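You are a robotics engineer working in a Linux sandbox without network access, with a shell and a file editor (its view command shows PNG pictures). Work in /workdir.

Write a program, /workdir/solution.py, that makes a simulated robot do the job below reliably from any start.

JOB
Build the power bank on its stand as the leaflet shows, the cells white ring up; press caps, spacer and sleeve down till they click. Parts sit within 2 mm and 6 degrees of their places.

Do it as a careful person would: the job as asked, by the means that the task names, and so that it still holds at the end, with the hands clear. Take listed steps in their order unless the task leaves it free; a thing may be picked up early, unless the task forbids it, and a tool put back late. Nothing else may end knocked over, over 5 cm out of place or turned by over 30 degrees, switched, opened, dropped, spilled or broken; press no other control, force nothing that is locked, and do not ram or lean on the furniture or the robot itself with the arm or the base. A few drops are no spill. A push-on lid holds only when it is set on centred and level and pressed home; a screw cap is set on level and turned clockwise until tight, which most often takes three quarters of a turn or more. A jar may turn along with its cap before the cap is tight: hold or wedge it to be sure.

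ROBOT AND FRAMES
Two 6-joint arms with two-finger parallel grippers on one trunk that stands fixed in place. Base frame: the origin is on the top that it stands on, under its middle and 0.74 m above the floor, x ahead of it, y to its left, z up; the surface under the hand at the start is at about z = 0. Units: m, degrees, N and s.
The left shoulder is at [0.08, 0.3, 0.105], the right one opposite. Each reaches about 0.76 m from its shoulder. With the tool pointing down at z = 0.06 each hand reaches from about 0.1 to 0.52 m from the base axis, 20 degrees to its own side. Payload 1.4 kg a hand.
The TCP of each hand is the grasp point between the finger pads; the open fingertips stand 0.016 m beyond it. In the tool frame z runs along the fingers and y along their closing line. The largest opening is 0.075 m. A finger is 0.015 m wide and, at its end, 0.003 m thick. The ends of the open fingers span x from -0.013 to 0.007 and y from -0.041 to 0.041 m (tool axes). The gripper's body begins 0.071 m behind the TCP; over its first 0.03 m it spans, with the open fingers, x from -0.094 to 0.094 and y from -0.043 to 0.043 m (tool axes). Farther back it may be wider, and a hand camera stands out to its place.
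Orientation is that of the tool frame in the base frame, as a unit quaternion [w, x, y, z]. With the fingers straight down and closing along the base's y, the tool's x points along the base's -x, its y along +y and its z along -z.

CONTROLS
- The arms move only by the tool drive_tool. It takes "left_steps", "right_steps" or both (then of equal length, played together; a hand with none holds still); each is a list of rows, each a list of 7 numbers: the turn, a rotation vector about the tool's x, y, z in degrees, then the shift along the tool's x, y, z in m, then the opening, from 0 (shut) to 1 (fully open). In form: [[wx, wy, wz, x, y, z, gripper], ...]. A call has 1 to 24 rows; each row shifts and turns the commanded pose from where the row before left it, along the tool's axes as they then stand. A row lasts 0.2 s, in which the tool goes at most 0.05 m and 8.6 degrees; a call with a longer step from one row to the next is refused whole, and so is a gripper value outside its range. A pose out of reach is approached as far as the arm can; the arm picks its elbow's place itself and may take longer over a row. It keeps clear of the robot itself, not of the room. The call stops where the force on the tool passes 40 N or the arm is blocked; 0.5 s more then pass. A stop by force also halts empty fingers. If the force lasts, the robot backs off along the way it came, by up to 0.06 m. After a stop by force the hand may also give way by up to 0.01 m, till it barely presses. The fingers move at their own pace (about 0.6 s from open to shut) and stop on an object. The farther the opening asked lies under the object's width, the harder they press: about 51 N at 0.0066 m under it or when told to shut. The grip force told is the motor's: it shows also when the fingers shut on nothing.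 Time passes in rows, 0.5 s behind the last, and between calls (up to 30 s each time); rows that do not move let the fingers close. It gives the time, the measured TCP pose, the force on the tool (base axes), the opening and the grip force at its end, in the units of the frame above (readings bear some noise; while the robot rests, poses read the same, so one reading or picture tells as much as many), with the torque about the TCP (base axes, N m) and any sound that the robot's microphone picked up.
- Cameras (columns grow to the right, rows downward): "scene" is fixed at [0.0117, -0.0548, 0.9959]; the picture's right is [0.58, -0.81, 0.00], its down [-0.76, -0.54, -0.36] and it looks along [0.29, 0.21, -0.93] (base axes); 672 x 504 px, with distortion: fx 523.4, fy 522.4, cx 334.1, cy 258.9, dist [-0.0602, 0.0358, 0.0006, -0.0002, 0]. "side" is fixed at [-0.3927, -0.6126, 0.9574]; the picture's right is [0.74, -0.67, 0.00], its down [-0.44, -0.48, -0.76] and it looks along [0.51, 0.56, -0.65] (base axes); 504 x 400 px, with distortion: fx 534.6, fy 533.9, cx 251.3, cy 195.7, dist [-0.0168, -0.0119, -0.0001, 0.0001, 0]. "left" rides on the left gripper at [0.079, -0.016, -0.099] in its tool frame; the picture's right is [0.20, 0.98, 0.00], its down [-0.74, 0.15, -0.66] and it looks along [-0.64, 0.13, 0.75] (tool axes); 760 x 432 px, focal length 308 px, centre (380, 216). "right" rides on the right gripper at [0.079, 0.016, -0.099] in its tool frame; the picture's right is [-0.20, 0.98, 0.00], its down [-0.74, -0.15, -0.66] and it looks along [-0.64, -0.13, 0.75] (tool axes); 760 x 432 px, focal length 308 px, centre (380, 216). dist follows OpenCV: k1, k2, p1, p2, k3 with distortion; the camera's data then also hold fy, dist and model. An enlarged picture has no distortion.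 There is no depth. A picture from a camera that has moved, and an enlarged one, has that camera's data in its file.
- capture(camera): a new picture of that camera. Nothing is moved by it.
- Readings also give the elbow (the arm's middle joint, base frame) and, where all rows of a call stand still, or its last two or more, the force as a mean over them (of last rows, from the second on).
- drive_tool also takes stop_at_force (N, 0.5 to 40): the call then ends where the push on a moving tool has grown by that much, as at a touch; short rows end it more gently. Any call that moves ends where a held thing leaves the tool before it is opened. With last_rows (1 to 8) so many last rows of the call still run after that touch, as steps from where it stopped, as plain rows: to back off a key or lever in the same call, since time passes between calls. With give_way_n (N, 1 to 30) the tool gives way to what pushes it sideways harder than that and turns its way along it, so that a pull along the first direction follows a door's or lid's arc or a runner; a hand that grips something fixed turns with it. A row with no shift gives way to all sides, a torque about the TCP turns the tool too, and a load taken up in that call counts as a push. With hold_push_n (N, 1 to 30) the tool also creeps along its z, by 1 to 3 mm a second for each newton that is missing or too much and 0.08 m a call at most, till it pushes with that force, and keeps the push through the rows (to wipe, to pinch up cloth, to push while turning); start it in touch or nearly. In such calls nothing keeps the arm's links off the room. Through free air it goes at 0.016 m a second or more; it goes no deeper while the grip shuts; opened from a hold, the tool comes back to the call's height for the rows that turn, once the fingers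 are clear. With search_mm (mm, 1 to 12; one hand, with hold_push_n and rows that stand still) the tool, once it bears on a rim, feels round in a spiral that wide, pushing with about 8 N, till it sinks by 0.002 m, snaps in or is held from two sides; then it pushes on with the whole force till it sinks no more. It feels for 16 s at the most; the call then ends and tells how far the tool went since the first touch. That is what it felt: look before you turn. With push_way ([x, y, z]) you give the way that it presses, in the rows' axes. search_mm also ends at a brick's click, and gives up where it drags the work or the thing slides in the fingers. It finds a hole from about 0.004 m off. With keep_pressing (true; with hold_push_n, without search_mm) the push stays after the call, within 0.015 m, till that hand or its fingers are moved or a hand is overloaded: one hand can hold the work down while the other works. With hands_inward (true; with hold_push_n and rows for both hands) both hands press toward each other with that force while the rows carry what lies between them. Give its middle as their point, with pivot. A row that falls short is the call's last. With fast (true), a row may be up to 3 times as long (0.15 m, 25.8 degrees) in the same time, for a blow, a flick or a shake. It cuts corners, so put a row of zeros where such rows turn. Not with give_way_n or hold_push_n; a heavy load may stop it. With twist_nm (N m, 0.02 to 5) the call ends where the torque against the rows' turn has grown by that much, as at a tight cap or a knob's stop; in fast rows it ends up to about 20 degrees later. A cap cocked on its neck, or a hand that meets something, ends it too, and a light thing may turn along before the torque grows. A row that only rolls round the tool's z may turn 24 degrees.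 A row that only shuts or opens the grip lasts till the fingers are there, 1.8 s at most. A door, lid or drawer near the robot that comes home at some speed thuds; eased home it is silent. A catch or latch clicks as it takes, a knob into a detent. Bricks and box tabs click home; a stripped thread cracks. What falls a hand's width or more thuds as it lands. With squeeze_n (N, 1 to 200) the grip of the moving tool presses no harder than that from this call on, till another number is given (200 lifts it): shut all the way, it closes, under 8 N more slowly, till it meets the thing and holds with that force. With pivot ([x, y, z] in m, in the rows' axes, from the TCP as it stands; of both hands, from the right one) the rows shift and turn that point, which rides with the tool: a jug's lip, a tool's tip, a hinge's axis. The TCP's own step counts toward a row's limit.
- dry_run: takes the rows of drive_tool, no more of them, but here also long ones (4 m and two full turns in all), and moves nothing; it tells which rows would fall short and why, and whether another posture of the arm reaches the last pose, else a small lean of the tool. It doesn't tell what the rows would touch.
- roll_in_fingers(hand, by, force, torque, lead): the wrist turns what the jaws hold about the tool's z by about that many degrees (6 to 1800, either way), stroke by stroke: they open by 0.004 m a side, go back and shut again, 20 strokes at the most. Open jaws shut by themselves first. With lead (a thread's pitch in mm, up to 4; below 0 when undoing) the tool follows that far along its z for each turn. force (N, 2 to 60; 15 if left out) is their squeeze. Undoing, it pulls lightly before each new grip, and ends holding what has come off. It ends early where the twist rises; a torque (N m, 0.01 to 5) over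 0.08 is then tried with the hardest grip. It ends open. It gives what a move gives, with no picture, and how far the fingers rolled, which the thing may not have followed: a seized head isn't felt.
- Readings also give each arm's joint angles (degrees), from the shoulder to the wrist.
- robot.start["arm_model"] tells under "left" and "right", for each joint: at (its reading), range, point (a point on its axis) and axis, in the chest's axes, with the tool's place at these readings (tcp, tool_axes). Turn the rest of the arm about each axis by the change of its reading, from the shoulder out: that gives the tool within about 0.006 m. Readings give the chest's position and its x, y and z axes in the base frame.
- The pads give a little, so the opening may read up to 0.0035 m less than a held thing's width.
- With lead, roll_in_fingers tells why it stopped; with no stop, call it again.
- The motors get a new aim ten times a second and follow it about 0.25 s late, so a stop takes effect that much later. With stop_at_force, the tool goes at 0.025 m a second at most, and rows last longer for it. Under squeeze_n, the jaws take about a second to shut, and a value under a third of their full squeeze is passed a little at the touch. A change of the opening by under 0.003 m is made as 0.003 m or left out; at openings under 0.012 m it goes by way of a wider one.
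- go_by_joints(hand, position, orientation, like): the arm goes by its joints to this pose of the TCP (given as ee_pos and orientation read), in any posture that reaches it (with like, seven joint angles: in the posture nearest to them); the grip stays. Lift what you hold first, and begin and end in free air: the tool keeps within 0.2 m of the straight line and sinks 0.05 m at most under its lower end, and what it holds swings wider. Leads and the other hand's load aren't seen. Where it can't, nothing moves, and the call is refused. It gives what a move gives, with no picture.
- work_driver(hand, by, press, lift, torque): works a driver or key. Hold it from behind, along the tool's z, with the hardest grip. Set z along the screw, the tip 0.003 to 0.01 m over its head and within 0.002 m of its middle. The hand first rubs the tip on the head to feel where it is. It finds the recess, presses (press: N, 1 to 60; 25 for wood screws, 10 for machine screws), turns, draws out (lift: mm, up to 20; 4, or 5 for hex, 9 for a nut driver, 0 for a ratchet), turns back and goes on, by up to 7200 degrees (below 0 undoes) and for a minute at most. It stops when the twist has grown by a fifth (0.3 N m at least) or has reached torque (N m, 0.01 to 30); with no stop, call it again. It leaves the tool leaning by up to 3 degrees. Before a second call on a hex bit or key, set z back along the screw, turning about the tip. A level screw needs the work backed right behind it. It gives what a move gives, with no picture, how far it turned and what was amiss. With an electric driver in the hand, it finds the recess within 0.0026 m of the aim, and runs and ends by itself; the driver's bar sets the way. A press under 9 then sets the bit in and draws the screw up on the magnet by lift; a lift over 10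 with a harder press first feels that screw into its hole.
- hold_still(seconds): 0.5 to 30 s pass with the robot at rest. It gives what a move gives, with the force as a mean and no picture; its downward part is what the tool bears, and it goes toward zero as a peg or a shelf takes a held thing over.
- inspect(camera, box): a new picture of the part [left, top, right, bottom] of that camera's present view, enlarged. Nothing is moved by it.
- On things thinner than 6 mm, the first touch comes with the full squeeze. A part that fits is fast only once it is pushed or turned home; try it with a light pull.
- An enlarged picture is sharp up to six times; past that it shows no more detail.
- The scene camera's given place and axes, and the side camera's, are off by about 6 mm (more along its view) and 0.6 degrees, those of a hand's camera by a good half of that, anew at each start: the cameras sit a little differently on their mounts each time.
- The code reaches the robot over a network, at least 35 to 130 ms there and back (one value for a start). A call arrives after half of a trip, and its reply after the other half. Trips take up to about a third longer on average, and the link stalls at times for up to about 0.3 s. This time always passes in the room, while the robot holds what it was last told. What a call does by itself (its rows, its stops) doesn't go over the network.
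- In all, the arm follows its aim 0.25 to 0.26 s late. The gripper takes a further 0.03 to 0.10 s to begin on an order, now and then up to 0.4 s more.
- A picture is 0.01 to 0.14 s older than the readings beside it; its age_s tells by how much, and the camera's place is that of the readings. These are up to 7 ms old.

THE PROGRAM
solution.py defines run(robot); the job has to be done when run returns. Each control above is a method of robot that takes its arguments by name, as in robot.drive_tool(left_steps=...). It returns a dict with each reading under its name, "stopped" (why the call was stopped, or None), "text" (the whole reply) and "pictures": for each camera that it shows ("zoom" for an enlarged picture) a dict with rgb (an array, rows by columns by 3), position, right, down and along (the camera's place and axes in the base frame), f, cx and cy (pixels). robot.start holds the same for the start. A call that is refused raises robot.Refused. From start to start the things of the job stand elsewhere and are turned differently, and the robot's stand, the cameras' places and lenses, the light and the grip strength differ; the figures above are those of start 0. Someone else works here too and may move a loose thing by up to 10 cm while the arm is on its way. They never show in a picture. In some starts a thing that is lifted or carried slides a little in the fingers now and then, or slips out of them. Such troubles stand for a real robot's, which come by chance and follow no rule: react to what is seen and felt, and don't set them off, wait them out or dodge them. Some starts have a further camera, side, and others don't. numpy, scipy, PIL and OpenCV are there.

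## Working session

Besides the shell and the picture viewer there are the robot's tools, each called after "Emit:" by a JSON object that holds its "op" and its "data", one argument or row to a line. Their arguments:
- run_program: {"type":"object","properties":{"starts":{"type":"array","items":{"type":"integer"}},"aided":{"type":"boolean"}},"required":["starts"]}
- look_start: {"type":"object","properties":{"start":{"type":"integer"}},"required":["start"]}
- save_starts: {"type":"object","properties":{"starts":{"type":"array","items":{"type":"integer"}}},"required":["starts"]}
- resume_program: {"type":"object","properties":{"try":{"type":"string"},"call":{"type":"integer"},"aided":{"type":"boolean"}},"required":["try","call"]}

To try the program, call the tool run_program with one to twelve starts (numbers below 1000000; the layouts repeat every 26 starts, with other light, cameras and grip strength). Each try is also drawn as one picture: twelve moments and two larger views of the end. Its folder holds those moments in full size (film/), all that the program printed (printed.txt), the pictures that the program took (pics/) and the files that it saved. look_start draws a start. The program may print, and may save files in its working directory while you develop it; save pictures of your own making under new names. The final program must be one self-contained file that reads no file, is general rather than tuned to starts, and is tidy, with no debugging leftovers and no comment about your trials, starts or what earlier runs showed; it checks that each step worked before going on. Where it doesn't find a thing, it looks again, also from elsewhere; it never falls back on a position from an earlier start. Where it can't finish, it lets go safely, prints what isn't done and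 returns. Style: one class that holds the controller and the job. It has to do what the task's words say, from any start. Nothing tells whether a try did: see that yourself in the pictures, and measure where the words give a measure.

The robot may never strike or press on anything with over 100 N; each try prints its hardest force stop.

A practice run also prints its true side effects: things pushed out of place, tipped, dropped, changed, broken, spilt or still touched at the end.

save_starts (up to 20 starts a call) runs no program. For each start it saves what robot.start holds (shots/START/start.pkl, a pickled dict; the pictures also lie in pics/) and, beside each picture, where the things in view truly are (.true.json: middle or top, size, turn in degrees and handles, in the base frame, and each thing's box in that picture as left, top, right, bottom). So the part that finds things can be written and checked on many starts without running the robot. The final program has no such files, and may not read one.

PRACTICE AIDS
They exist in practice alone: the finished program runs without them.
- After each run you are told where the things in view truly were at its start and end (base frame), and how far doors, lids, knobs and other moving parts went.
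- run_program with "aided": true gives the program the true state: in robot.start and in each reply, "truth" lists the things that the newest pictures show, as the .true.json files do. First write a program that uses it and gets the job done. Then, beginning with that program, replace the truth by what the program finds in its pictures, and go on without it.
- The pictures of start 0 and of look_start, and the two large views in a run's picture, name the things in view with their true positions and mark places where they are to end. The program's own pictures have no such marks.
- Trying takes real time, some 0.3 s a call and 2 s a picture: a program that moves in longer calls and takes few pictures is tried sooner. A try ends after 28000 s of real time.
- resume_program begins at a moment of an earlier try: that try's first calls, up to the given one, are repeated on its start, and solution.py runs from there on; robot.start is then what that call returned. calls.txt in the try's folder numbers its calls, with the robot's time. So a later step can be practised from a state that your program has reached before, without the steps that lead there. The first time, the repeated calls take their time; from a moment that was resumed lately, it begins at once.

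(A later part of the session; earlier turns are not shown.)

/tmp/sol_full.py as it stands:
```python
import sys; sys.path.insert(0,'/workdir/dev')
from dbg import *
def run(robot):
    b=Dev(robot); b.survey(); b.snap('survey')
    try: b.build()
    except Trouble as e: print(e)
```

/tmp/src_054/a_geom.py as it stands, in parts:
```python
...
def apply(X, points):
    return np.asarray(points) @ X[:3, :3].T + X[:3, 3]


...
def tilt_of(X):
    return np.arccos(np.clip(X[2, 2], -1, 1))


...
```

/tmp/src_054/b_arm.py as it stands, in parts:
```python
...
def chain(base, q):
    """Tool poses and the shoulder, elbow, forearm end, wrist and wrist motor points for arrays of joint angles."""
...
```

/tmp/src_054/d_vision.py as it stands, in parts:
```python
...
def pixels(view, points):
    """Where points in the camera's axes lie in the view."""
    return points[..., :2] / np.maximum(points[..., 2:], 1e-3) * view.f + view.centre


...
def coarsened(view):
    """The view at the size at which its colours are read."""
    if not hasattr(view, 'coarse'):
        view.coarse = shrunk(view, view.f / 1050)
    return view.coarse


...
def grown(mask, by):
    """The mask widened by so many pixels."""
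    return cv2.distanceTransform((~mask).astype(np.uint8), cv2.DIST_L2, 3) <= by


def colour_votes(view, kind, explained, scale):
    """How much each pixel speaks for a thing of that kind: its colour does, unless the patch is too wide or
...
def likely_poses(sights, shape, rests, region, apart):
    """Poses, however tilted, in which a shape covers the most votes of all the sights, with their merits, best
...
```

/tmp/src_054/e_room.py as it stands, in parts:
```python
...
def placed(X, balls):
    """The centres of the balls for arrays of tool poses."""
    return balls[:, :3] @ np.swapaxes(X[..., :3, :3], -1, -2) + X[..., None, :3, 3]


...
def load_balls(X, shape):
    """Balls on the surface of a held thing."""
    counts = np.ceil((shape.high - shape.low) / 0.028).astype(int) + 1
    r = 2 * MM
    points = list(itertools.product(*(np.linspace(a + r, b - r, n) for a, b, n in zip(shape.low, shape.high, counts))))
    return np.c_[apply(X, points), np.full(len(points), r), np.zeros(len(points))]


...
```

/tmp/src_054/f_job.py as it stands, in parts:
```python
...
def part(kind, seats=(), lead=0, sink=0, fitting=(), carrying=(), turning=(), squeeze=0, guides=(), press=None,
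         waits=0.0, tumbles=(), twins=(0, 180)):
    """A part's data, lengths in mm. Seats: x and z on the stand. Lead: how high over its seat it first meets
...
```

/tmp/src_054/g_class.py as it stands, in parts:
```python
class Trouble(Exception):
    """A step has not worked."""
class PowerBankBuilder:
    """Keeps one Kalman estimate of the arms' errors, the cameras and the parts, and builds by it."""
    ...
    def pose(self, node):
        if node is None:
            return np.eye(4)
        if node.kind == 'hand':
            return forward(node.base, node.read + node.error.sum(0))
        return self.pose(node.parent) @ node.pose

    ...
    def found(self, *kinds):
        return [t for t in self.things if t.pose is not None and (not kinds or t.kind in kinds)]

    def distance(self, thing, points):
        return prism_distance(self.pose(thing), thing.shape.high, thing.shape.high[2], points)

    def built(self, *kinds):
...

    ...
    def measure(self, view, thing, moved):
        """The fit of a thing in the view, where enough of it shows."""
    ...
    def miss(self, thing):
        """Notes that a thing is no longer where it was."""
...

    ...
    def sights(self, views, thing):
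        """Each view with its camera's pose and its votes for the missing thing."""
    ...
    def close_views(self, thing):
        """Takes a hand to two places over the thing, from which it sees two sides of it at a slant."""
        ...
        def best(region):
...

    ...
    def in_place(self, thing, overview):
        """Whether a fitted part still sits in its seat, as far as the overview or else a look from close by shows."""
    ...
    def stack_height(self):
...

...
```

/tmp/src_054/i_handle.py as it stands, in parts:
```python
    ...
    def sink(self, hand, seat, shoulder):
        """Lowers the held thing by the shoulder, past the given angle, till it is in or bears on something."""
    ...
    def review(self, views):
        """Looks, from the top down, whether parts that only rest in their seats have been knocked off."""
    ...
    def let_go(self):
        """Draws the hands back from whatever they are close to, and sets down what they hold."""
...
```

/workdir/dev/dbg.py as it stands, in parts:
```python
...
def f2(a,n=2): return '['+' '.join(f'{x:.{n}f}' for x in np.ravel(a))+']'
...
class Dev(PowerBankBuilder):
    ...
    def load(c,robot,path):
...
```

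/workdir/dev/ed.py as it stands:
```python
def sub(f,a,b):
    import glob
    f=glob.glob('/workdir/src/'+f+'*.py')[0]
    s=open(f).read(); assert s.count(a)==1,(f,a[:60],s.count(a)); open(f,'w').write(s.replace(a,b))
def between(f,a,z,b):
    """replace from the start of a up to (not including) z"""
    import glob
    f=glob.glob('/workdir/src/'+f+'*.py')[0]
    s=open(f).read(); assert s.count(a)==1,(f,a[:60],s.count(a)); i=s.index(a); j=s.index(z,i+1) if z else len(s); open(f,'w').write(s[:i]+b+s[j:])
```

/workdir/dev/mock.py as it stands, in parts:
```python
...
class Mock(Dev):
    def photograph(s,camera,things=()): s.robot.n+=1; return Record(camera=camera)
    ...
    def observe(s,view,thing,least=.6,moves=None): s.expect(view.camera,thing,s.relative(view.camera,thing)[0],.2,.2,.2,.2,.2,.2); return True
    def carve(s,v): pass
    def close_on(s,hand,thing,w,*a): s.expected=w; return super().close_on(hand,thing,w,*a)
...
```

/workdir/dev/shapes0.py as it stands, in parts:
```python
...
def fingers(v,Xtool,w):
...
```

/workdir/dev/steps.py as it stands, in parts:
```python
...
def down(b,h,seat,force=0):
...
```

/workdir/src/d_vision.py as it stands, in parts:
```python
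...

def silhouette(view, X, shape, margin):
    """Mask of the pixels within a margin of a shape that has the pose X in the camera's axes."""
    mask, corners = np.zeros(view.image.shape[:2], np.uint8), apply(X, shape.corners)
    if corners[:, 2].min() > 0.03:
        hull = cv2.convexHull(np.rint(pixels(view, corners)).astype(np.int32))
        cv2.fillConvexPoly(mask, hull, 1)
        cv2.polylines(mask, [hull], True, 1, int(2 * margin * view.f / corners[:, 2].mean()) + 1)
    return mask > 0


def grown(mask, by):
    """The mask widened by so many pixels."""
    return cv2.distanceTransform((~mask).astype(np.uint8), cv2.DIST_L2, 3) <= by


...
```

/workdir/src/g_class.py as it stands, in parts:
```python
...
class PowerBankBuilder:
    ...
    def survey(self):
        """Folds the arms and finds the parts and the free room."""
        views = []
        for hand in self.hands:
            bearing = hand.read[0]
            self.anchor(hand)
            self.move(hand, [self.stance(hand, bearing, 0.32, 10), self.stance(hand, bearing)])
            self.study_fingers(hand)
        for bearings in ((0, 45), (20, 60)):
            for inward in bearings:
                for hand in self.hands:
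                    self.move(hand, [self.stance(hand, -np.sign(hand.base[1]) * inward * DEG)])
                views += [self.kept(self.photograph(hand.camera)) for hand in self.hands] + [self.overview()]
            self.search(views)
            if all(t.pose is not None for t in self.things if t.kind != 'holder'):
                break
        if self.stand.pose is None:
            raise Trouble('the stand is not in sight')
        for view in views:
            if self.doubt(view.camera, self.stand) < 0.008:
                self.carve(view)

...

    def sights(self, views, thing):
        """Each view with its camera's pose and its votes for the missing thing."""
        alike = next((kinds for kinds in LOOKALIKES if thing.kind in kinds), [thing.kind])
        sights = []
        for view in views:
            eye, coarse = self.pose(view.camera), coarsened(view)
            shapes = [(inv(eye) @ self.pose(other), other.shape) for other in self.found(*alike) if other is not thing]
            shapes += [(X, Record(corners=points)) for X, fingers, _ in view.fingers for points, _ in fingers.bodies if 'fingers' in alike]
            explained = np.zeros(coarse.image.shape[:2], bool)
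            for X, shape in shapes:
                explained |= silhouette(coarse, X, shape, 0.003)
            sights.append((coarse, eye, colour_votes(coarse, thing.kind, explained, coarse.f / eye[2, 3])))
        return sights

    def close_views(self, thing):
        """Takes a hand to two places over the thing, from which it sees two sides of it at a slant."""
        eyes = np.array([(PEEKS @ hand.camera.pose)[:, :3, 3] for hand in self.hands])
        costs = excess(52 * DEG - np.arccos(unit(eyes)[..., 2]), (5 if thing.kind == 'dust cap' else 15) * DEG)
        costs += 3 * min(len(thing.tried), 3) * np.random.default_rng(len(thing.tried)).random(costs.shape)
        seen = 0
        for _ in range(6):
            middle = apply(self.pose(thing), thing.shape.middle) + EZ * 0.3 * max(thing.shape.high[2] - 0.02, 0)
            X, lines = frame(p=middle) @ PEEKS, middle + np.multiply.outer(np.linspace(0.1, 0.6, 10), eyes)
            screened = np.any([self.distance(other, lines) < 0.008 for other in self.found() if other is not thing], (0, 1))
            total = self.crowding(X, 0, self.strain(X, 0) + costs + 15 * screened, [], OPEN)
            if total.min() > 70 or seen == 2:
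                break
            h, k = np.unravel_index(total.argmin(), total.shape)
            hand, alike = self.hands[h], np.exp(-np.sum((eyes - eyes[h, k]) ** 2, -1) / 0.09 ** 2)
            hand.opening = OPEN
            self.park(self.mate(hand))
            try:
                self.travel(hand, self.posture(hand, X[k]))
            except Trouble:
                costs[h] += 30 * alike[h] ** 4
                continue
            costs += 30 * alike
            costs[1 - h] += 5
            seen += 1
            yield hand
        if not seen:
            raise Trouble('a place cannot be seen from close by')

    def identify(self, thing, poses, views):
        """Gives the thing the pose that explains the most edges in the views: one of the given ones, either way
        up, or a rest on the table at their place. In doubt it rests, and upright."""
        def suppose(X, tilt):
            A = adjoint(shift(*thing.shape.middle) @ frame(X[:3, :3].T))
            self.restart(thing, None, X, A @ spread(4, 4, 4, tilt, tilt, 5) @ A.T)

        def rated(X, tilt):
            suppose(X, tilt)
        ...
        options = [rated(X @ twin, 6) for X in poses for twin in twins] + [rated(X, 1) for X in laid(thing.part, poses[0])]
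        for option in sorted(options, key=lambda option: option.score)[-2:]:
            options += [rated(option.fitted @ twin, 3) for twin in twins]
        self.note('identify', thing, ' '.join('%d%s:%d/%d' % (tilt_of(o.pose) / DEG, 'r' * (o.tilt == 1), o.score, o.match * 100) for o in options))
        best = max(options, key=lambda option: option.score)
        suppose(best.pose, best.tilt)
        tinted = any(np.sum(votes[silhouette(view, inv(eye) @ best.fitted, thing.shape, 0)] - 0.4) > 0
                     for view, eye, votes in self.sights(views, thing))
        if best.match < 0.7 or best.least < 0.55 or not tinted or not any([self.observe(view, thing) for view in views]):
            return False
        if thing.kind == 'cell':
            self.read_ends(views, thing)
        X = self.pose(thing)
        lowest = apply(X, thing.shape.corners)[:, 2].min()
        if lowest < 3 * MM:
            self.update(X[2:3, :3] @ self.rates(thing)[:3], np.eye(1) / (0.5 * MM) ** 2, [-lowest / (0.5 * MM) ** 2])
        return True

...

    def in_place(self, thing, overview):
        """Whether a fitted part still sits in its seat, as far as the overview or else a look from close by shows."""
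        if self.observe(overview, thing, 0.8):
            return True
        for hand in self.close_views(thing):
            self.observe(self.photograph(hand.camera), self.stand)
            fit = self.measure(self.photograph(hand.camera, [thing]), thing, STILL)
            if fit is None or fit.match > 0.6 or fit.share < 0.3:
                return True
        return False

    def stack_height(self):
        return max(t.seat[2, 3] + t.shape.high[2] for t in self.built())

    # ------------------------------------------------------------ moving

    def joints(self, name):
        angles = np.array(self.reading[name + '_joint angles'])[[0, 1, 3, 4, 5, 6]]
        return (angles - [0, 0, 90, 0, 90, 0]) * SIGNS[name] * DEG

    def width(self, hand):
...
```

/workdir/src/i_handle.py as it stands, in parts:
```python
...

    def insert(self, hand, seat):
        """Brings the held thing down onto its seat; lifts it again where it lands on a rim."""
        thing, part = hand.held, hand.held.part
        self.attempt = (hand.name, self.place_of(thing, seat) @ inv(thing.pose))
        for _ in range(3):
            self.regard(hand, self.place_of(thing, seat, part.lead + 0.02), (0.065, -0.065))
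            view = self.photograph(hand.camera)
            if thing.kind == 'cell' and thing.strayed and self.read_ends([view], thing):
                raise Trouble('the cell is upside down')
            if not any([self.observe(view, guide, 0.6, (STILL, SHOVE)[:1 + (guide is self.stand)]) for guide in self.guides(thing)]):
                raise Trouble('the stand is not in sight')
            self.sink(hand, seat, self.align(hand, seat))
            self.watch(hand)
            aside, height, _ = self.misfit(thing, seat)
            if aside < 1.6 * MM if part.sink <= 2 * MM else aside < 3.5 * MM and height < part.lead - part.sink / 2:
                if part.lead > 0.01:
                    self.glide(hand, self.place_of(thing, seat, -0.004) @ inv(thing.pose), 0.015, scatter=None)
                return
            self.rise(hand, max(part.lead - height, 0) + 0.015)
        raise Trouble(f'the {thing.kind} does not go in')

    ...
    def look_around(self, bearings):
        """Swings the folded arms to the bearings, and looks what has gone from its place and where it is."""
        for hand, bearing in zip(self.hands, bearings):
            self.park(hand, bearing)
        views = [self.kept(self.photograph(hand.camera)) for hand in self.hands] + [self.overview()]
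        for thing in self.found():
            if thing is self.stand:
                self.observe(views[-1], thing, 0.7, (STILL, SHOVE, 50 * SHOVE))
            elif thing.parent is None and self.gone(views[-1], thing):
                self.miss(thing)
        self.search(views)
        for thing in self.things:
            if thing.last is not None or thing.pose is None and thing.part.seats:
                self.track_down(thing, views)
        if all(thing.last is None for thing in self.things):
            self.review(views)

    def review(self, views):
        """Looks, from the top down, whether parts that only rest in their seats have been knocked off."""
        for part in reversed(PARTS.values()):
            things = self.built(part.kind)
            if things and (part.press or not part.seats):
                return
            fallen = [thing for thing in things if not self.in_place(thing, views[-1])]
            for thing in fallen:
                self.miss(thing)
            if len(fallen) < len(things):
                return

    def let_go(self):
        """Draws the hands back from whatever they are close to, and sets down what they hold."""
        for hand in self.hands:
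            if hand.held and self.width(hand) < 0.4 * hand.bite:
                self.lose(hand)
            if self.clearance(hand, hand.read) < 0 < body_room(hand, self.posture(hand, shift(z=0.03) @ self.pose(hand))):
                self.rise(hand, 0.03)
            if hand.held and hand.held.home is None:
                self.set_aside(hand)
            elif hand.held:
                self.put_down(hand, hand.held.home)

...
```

```bash
cd /workdir; export OMP_NUM_THREADS=1; ls runs/054_start80/state_close* | tr '\n' ' '; cat > dev/cv.py <<'E'
from mock import *
# cv.py state : wide and close views with the votes
b=Dev.load(None,sys.argv[1]); k,poses,u=b.extra; t=b.things[k]; t.pose=None
ims=[]
for v,(c,eye,votes) in zip(b.views,b.sights(b.views,t)):
    im=np.clip(c.image*.9,0,255).astype(np.uint8)[...,::-1].copy()
    cs,_=cv2.findContours((votes>0).astype(np.uint8),cv2.RETR_LIST,cv2.CHAIN_APPROX_NONE); cv2.drawContours(im,cs,-1,(0,0,255),1)
    for p in pixels(c,apply(inv(eye)@poses[0],t.shape.corners)).astype(int): cv2.circle(im,tuple(p.clip(-9999,9999).tolist()),1,(0,255,255),-1)
    if im.shape[0]>500:
        m=pixels(c,apply(inv(eye)@poses[0],t.shape.middle)).astype(int); x,y=np.clip(m-[380,216],0,np.array(im.shape[1::-1])-[760,432]); im=im[y:y+432,x:x+760]
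    ims.append(cv2.resize(im,(700,398)))
sel=eval(sys.argv[2]) if len(sys.argv)>2 else [0,1,2,3]
ims=[ims[i] for i in sel]
cv2.imwrite('v/a.png',np.vstack([np.hstack(ims[i:i+2]) for i in range(0,len(ims),2)]))
E
python3 dev/cv.py runs/054_start80/state_close159.pkl "[0,1,4,6]"
```

```text
runs/054_start80/state_close159.pkl runs/054_start80/state_close181.pkl runs/054_start80/state_close187.pkl runs/054_start80/state_close212.pkl runs/054_start80/state_close218.pkl runs/054_start80/state_close239.pkl runs/054_start80/state_close246.pkl runs/054_start80/state_close268.pkl runs/054_start80/state_close275.pkl runs/054_start80/state_close295.pkl runs/054_start80/state_close315.pkl runs/054_start80/state_close322.pkl runs/054_start80/state_close328.pkl runs/054_start80/state_close348.pkl runs/054_start80/state_close356.pkl runs/054_start80/state_close377.pkl runs/054_start80/state_close402.pkl runs/054_start80/state_close421.pkl runs/054_start80/state_close442.pkl runs/054_start80/state_close449.pkl runs/054_start80/state_close455.pkl runs/054_start80/state_close476.pkl runs/054_start80/state_close497.pkl runs/054_start80/state_close504.pkl runs/054_start80/state_close525.pkl runs/054_start80/state_close531.pkl runs/054_start80/state_close537.pkl runs/054_start80/state_close559.pkl 
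```

View /workdir/v/a.png

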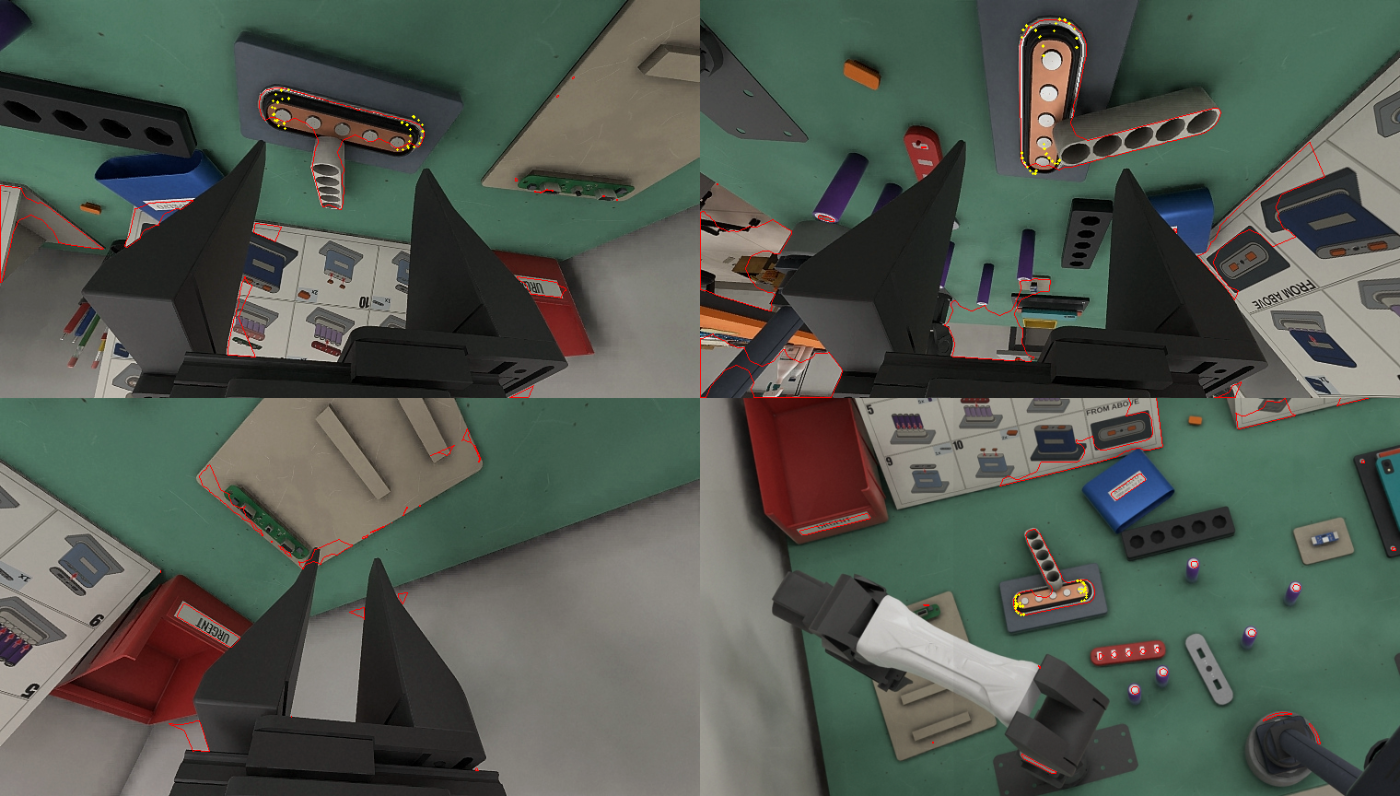

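```bash
cd /workdir; export OMP_NUM_THREADS=1; python3 - <<'E'
import sys; sys.path.insert(0,'dev')
from ed import *
between('d',"def silhouette(","def grown(",'''def covered(view, patches, margin):
    """Mask of the pixels within a margin of convex patches: each is points in the camera's axes, and whether it is filled."""
    mask = np.zeros(view.image.shape[:2], np.uint8)
    for points, filled in patches:
        if points[:, 2].min() > 0.03:
            hull = cv2.convexHull(np.rint(pixels(view, points)).astype(np.int32))
            cv2.polylines(mask, [hull], True, 1, int(2 * margin * view.f / points[:, 2].mean()) + 1)
            if filled:
                cv2.fillConvexPoly(mask, hull, 1)
    return mask > 0


def silhouette(view, X, shape, margin):
    """Mask of the pixels within a margin of a shape that has the pose X in the camera's axes."""
    return covered(view, [(apply(X, shape.corners), True)], margin)


''')
between('g',"    def sights(","    def close_views(",'''    def sights(self, views, thing):
        """Each view with its camera's pose and its votes for the missing thing. Known things of a like colour
        don't count for it, nor do the bright rims, contacts and labels of the others for a pale thing."""
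        alike = next((kinds for kinds in LOOKALIKES if thing.kind in kinds), [thing.kind])
        others = [(self.pose(other), other) for other in self.found() if other is not thing]
        known = [(apply(X, other.shape.corners), True) for X, other in others if other.kind in alike]
        if 'spacer' in alike:
            known += [(apply(X, points), True) for X, other in others for points, _ in other.shape.bodies[1:]]
            known += [(apply(X, points), False) for X, other in others for points, _ in other.shape.loops]
        sights = []
        for view in views:
            eye, coarse = self.pose(view.camera), coarsened(view)
            patches = [(apply(inv(eye), points), filled) for points, filled in known]
            if 'fingers' in alike:
                patches += [(apply(X, points), True) for X, fingers, _ in view.fingers for points, _ in fingers.bodies]
            sights.append((coarse, eye, colour_votes(coarse, thing.kind, covered(coarse, patches, 0.003), coarse.f / eye[2, 3])))
        return sights

''')
sub('g',"""        if best.match < 0.7 or best.least < 0.55 or not tinted or not any([self.observe(view, thing) for view in views]):
            return False
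""","""        if best.match < 0.7 or best.least < 0.55 or not tinted or not self.supported(thing, best.fitted):
            return False
        if not any([self.observe(view, thing) for view in views]):
            return False
""")
sub('g',"    def identify(self,",'''    def supported(self, thing, X):
        """Whether there is anything for the thing to rest on at the pose X."""
        points = placed(X, load_balls(np.eye(4), thing.shape))
        gaps = [self.distance(other, points).min() for other in self.found() if other is not thing]
        return points[:, 2].min() < 0.022 or min(gaps) < 0.012

    def identify(self,''')
between('g',"    def in_place(","    def stack_height(",'''    def in_place(self, thing, overview):
        """Whether a fitted part still sits in its seat, as far as the overview or else a look from close by shows."""
        if self.observe(overview, thing, 0.8):
            return True
        absent = False
        for hand in self.close_views(thing):
            self.observe(self.photograph(hand.camera), self.stand, 0.7, (STILL, SHOVE))
            fit = self.measure(self.photograph(hand.camera, [thing]), thing, STILL)
            if fit and fit.share >= 0.3:
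                if fit.match > 0.6:
                    return True
                absent = True
        return not absent

    def uppermost(self):
        """The fitted parts that only rest in their seats, kind by kind from the top down."""
        layers = [self.built(kind) for kind in reversed(PARTS) if self.built(kind)]
        return list(itertools.takewhile(lambda things: things[0].part.seats and not things[0].part.press, layers))

''')
between('i',"    def review(","    def let_go(",'''    def review(self, overview):
        """Looks, from the top down, whether parts that only rest in their seats have been knocked off."""
        for things in self.uppermost():
            fallen = [thing for thing in things if not self.in_place(thing, overview)]
            for thing in fallen:
                self.miss(thing)
            if len(fallen) < len(things):
                return

''')
sub('i',"self.review(views)","self.review(views[-1])")
sub('i',"""                raise Trouble('the stand is not in sight')
            self.sink(""","""                raise Trouble('the stand is not in sight')
            self.count_parts(view)
            self.sink(""")
sub('i',"    def insert(self,",'''    def count_parts(self, view):
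        """Makes sure that the parts which are about to be covered are still in their seats."""
        for thing in itertools.chain(*self.uppermost()[:1]):
            fit = self.measure(view, thing, STILL)
            if fit and fit.share > 0.5 and fit.match < 0.3:
                self.miss(thing)
                raise Trouble(f'the {thing.kind} has left its seat')

    def insert(self,''')
E
sed -i 's/    def carve(s,v): pass/    def carve(s,v): pass\n    def count_parts(s,v): pass/' dev/mock.py
cat > dev/ext.py <<'E'
from mock import *
# re-does the colour search of an examination, then identify (the close views stay where they were)
for path in sys.argv[1:]:
    b=Dev.load(None,path); k,poses,u=b.extra; t=b.things[k]; b.note=lambda *a:None
    region=np.c_[apply(poses[0],t.shape.middle)[:2]+[[-.08],[.08]],[0,.03+b.stack_height()]]
    P=likely_poses(b.sights(b.views[:2]+b.views[4:],t),t.shape,t.part.rests,region,.004)[:3]
    ok=PowerBankBuilder.identify(b,t,[X for X,_ in P],b.views[2:4]); X=b.pose(t)
    print(path[5:].replace('_start','s').replace('/state_close',' ')[:-4],t.kind,'true',u and (f2(np.array(u['centre'])*1e3,0),u.get('tilt')),'old',f2(apply(poses[0],t.shape.middle)*1e3,0),'new',f2(apply(P[0][0],t.shape.middle)*1e3,0),'%.2f'%P[0][1],ok,f2(apply(X,t.shape.middle)*1e3,0),'%.0f'%(tilt_of(X)/DEG),flush=True)
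E
python3 dev/ext.py runs/054_start80/state_close{159,187,212,239}.pkl runs/053_start71/state_close{597,663,682,719,971,518}.pkl runs/046_start20/state_close246.pkl
```

```text
054s80 159 spacer true ('[359 261 24]', 15) old [316 253 16] new [376 249 28] 0.50 True [378 249 23] 14
054s80 187 spacer true ('[359 261 24]', 15) old [520 538 35] new [522 540 33] 0.64 False [510 535 50] 174
054s80 212 spacer true ('[359 261 24]', 15) old [526 84 13] new [556 33 47] 0.59 False [556 33 47] 100
054s80 239 spacer true ('[361 262 23]', 14) old [524 158 15] new [524 158 15] 0.57 False [526 161 15] 150
053s71 597 top cap true ('[104 548 4]', 180) old [222 471 31] new [129 552 24] 0.19 False [129 552 24] 150
053s71 663 top cap true ('[104 548 4]', 180) old [197 464 135] new [111 550 7] 0.78 False [111 550 4] 180
053s71 682 top cap true ('[104 548 4]', 180) old [185 450 134] new [105 542 11] 0.77 False [105 542 4] 180
053s71 719 top cap true ('[104 548 4]', 180) old [247 475 18] new [197 480 96] 0.18 False [208 479 -1] 180
053s71 971 top cap true ('[375 464 4]', 180) old [211 492 125] new [190 468 118] 0.37 False [183 475 113] 37
053s71 518 top cap true ('[310 490 4]', 180) old [315 489 6] new [316 490 7] 0.84 True [313 489 4] 180
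046s20 246 spacer true ('[172 214 11]', 0) old [303 164 14] new [228 187 13] 0.04 False [228 187 13] 98
```

```bash
cd /workdir && wc -l src/*.py && ls dev && cat dev/make.py && cat dev/sol_camp.py && cat dev/sol_full.py
```

```text
   129 src/a_geom.py
    82 src/b_arm.py
    55 src/c_shapes.py
   400 src/d_vision.py
   108 src/e_room.py
   202 src/f_job.py
   729 src/g_class.py
   231 src/h_plan.py
   566 src/i_handle.py
  2502 total
__pycache__
ana.py
brk.py
cam.py
cv.py
dbg.py
drops.py
ed.py
edges.py
ex5.py
exp_foot.py
ext.py
fallback_041.py
fallback_050.py
ff.py
ff2.py
final_v0.py
fit0.py
fitdry.py
fitdry2.py
fitdry3.py
fitdry4.py
fitdry5.py
fitdry6.py
fitdry7.py
fitdry8.py
idt.py
kin.py
lg.sh
lib.py
make.py
mall.py
mflip.py
mk.py
mock.py
mont.py
mv.py
plot.py
ref2.py
refine.py
resurvey.py
rig.py
rig2.py
shapes0.py
show.py
slides.py
sol_camp.py
sol_drop.py
sol_dry.py
sol_full.py
sol_part.py
steps.py
survey.py
sv.py
tr.py
why.py
wt.py
"""make.py [out] : concatenates src/ into one file without the logging hook"""
import glob,re,sys,ast
s=''.join(open(f).read() for f in sorted(glob.glob('/workdir/src/*.py')))
s=s.replace("\n    def note(self, *what):\n        pass\n","")
s=re.sub(r"^ *self\.note\(.*\)\n","",s,flags=re.M)
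assert 'note(' not in s
ast.parse(s)
open(sys.argv[1] if len(sys.argv)>1 else '/workdir/solution.py','w').write(s)
print(len(s.splitlines()),'lines; longest',max(map(len,s.splitlines())))
import sys; sys.path.insert(0,'/workdir/dev')
from dbg import *
def run(robot):
    Camp(robot).run()
import sys; sys.path.insert(0,'/workdir/dev')
from dbg import *
class Full(Dev):
    def build(s): s.snap('survey'); super().build()
def run(robot):
    Full(robot).run()
```

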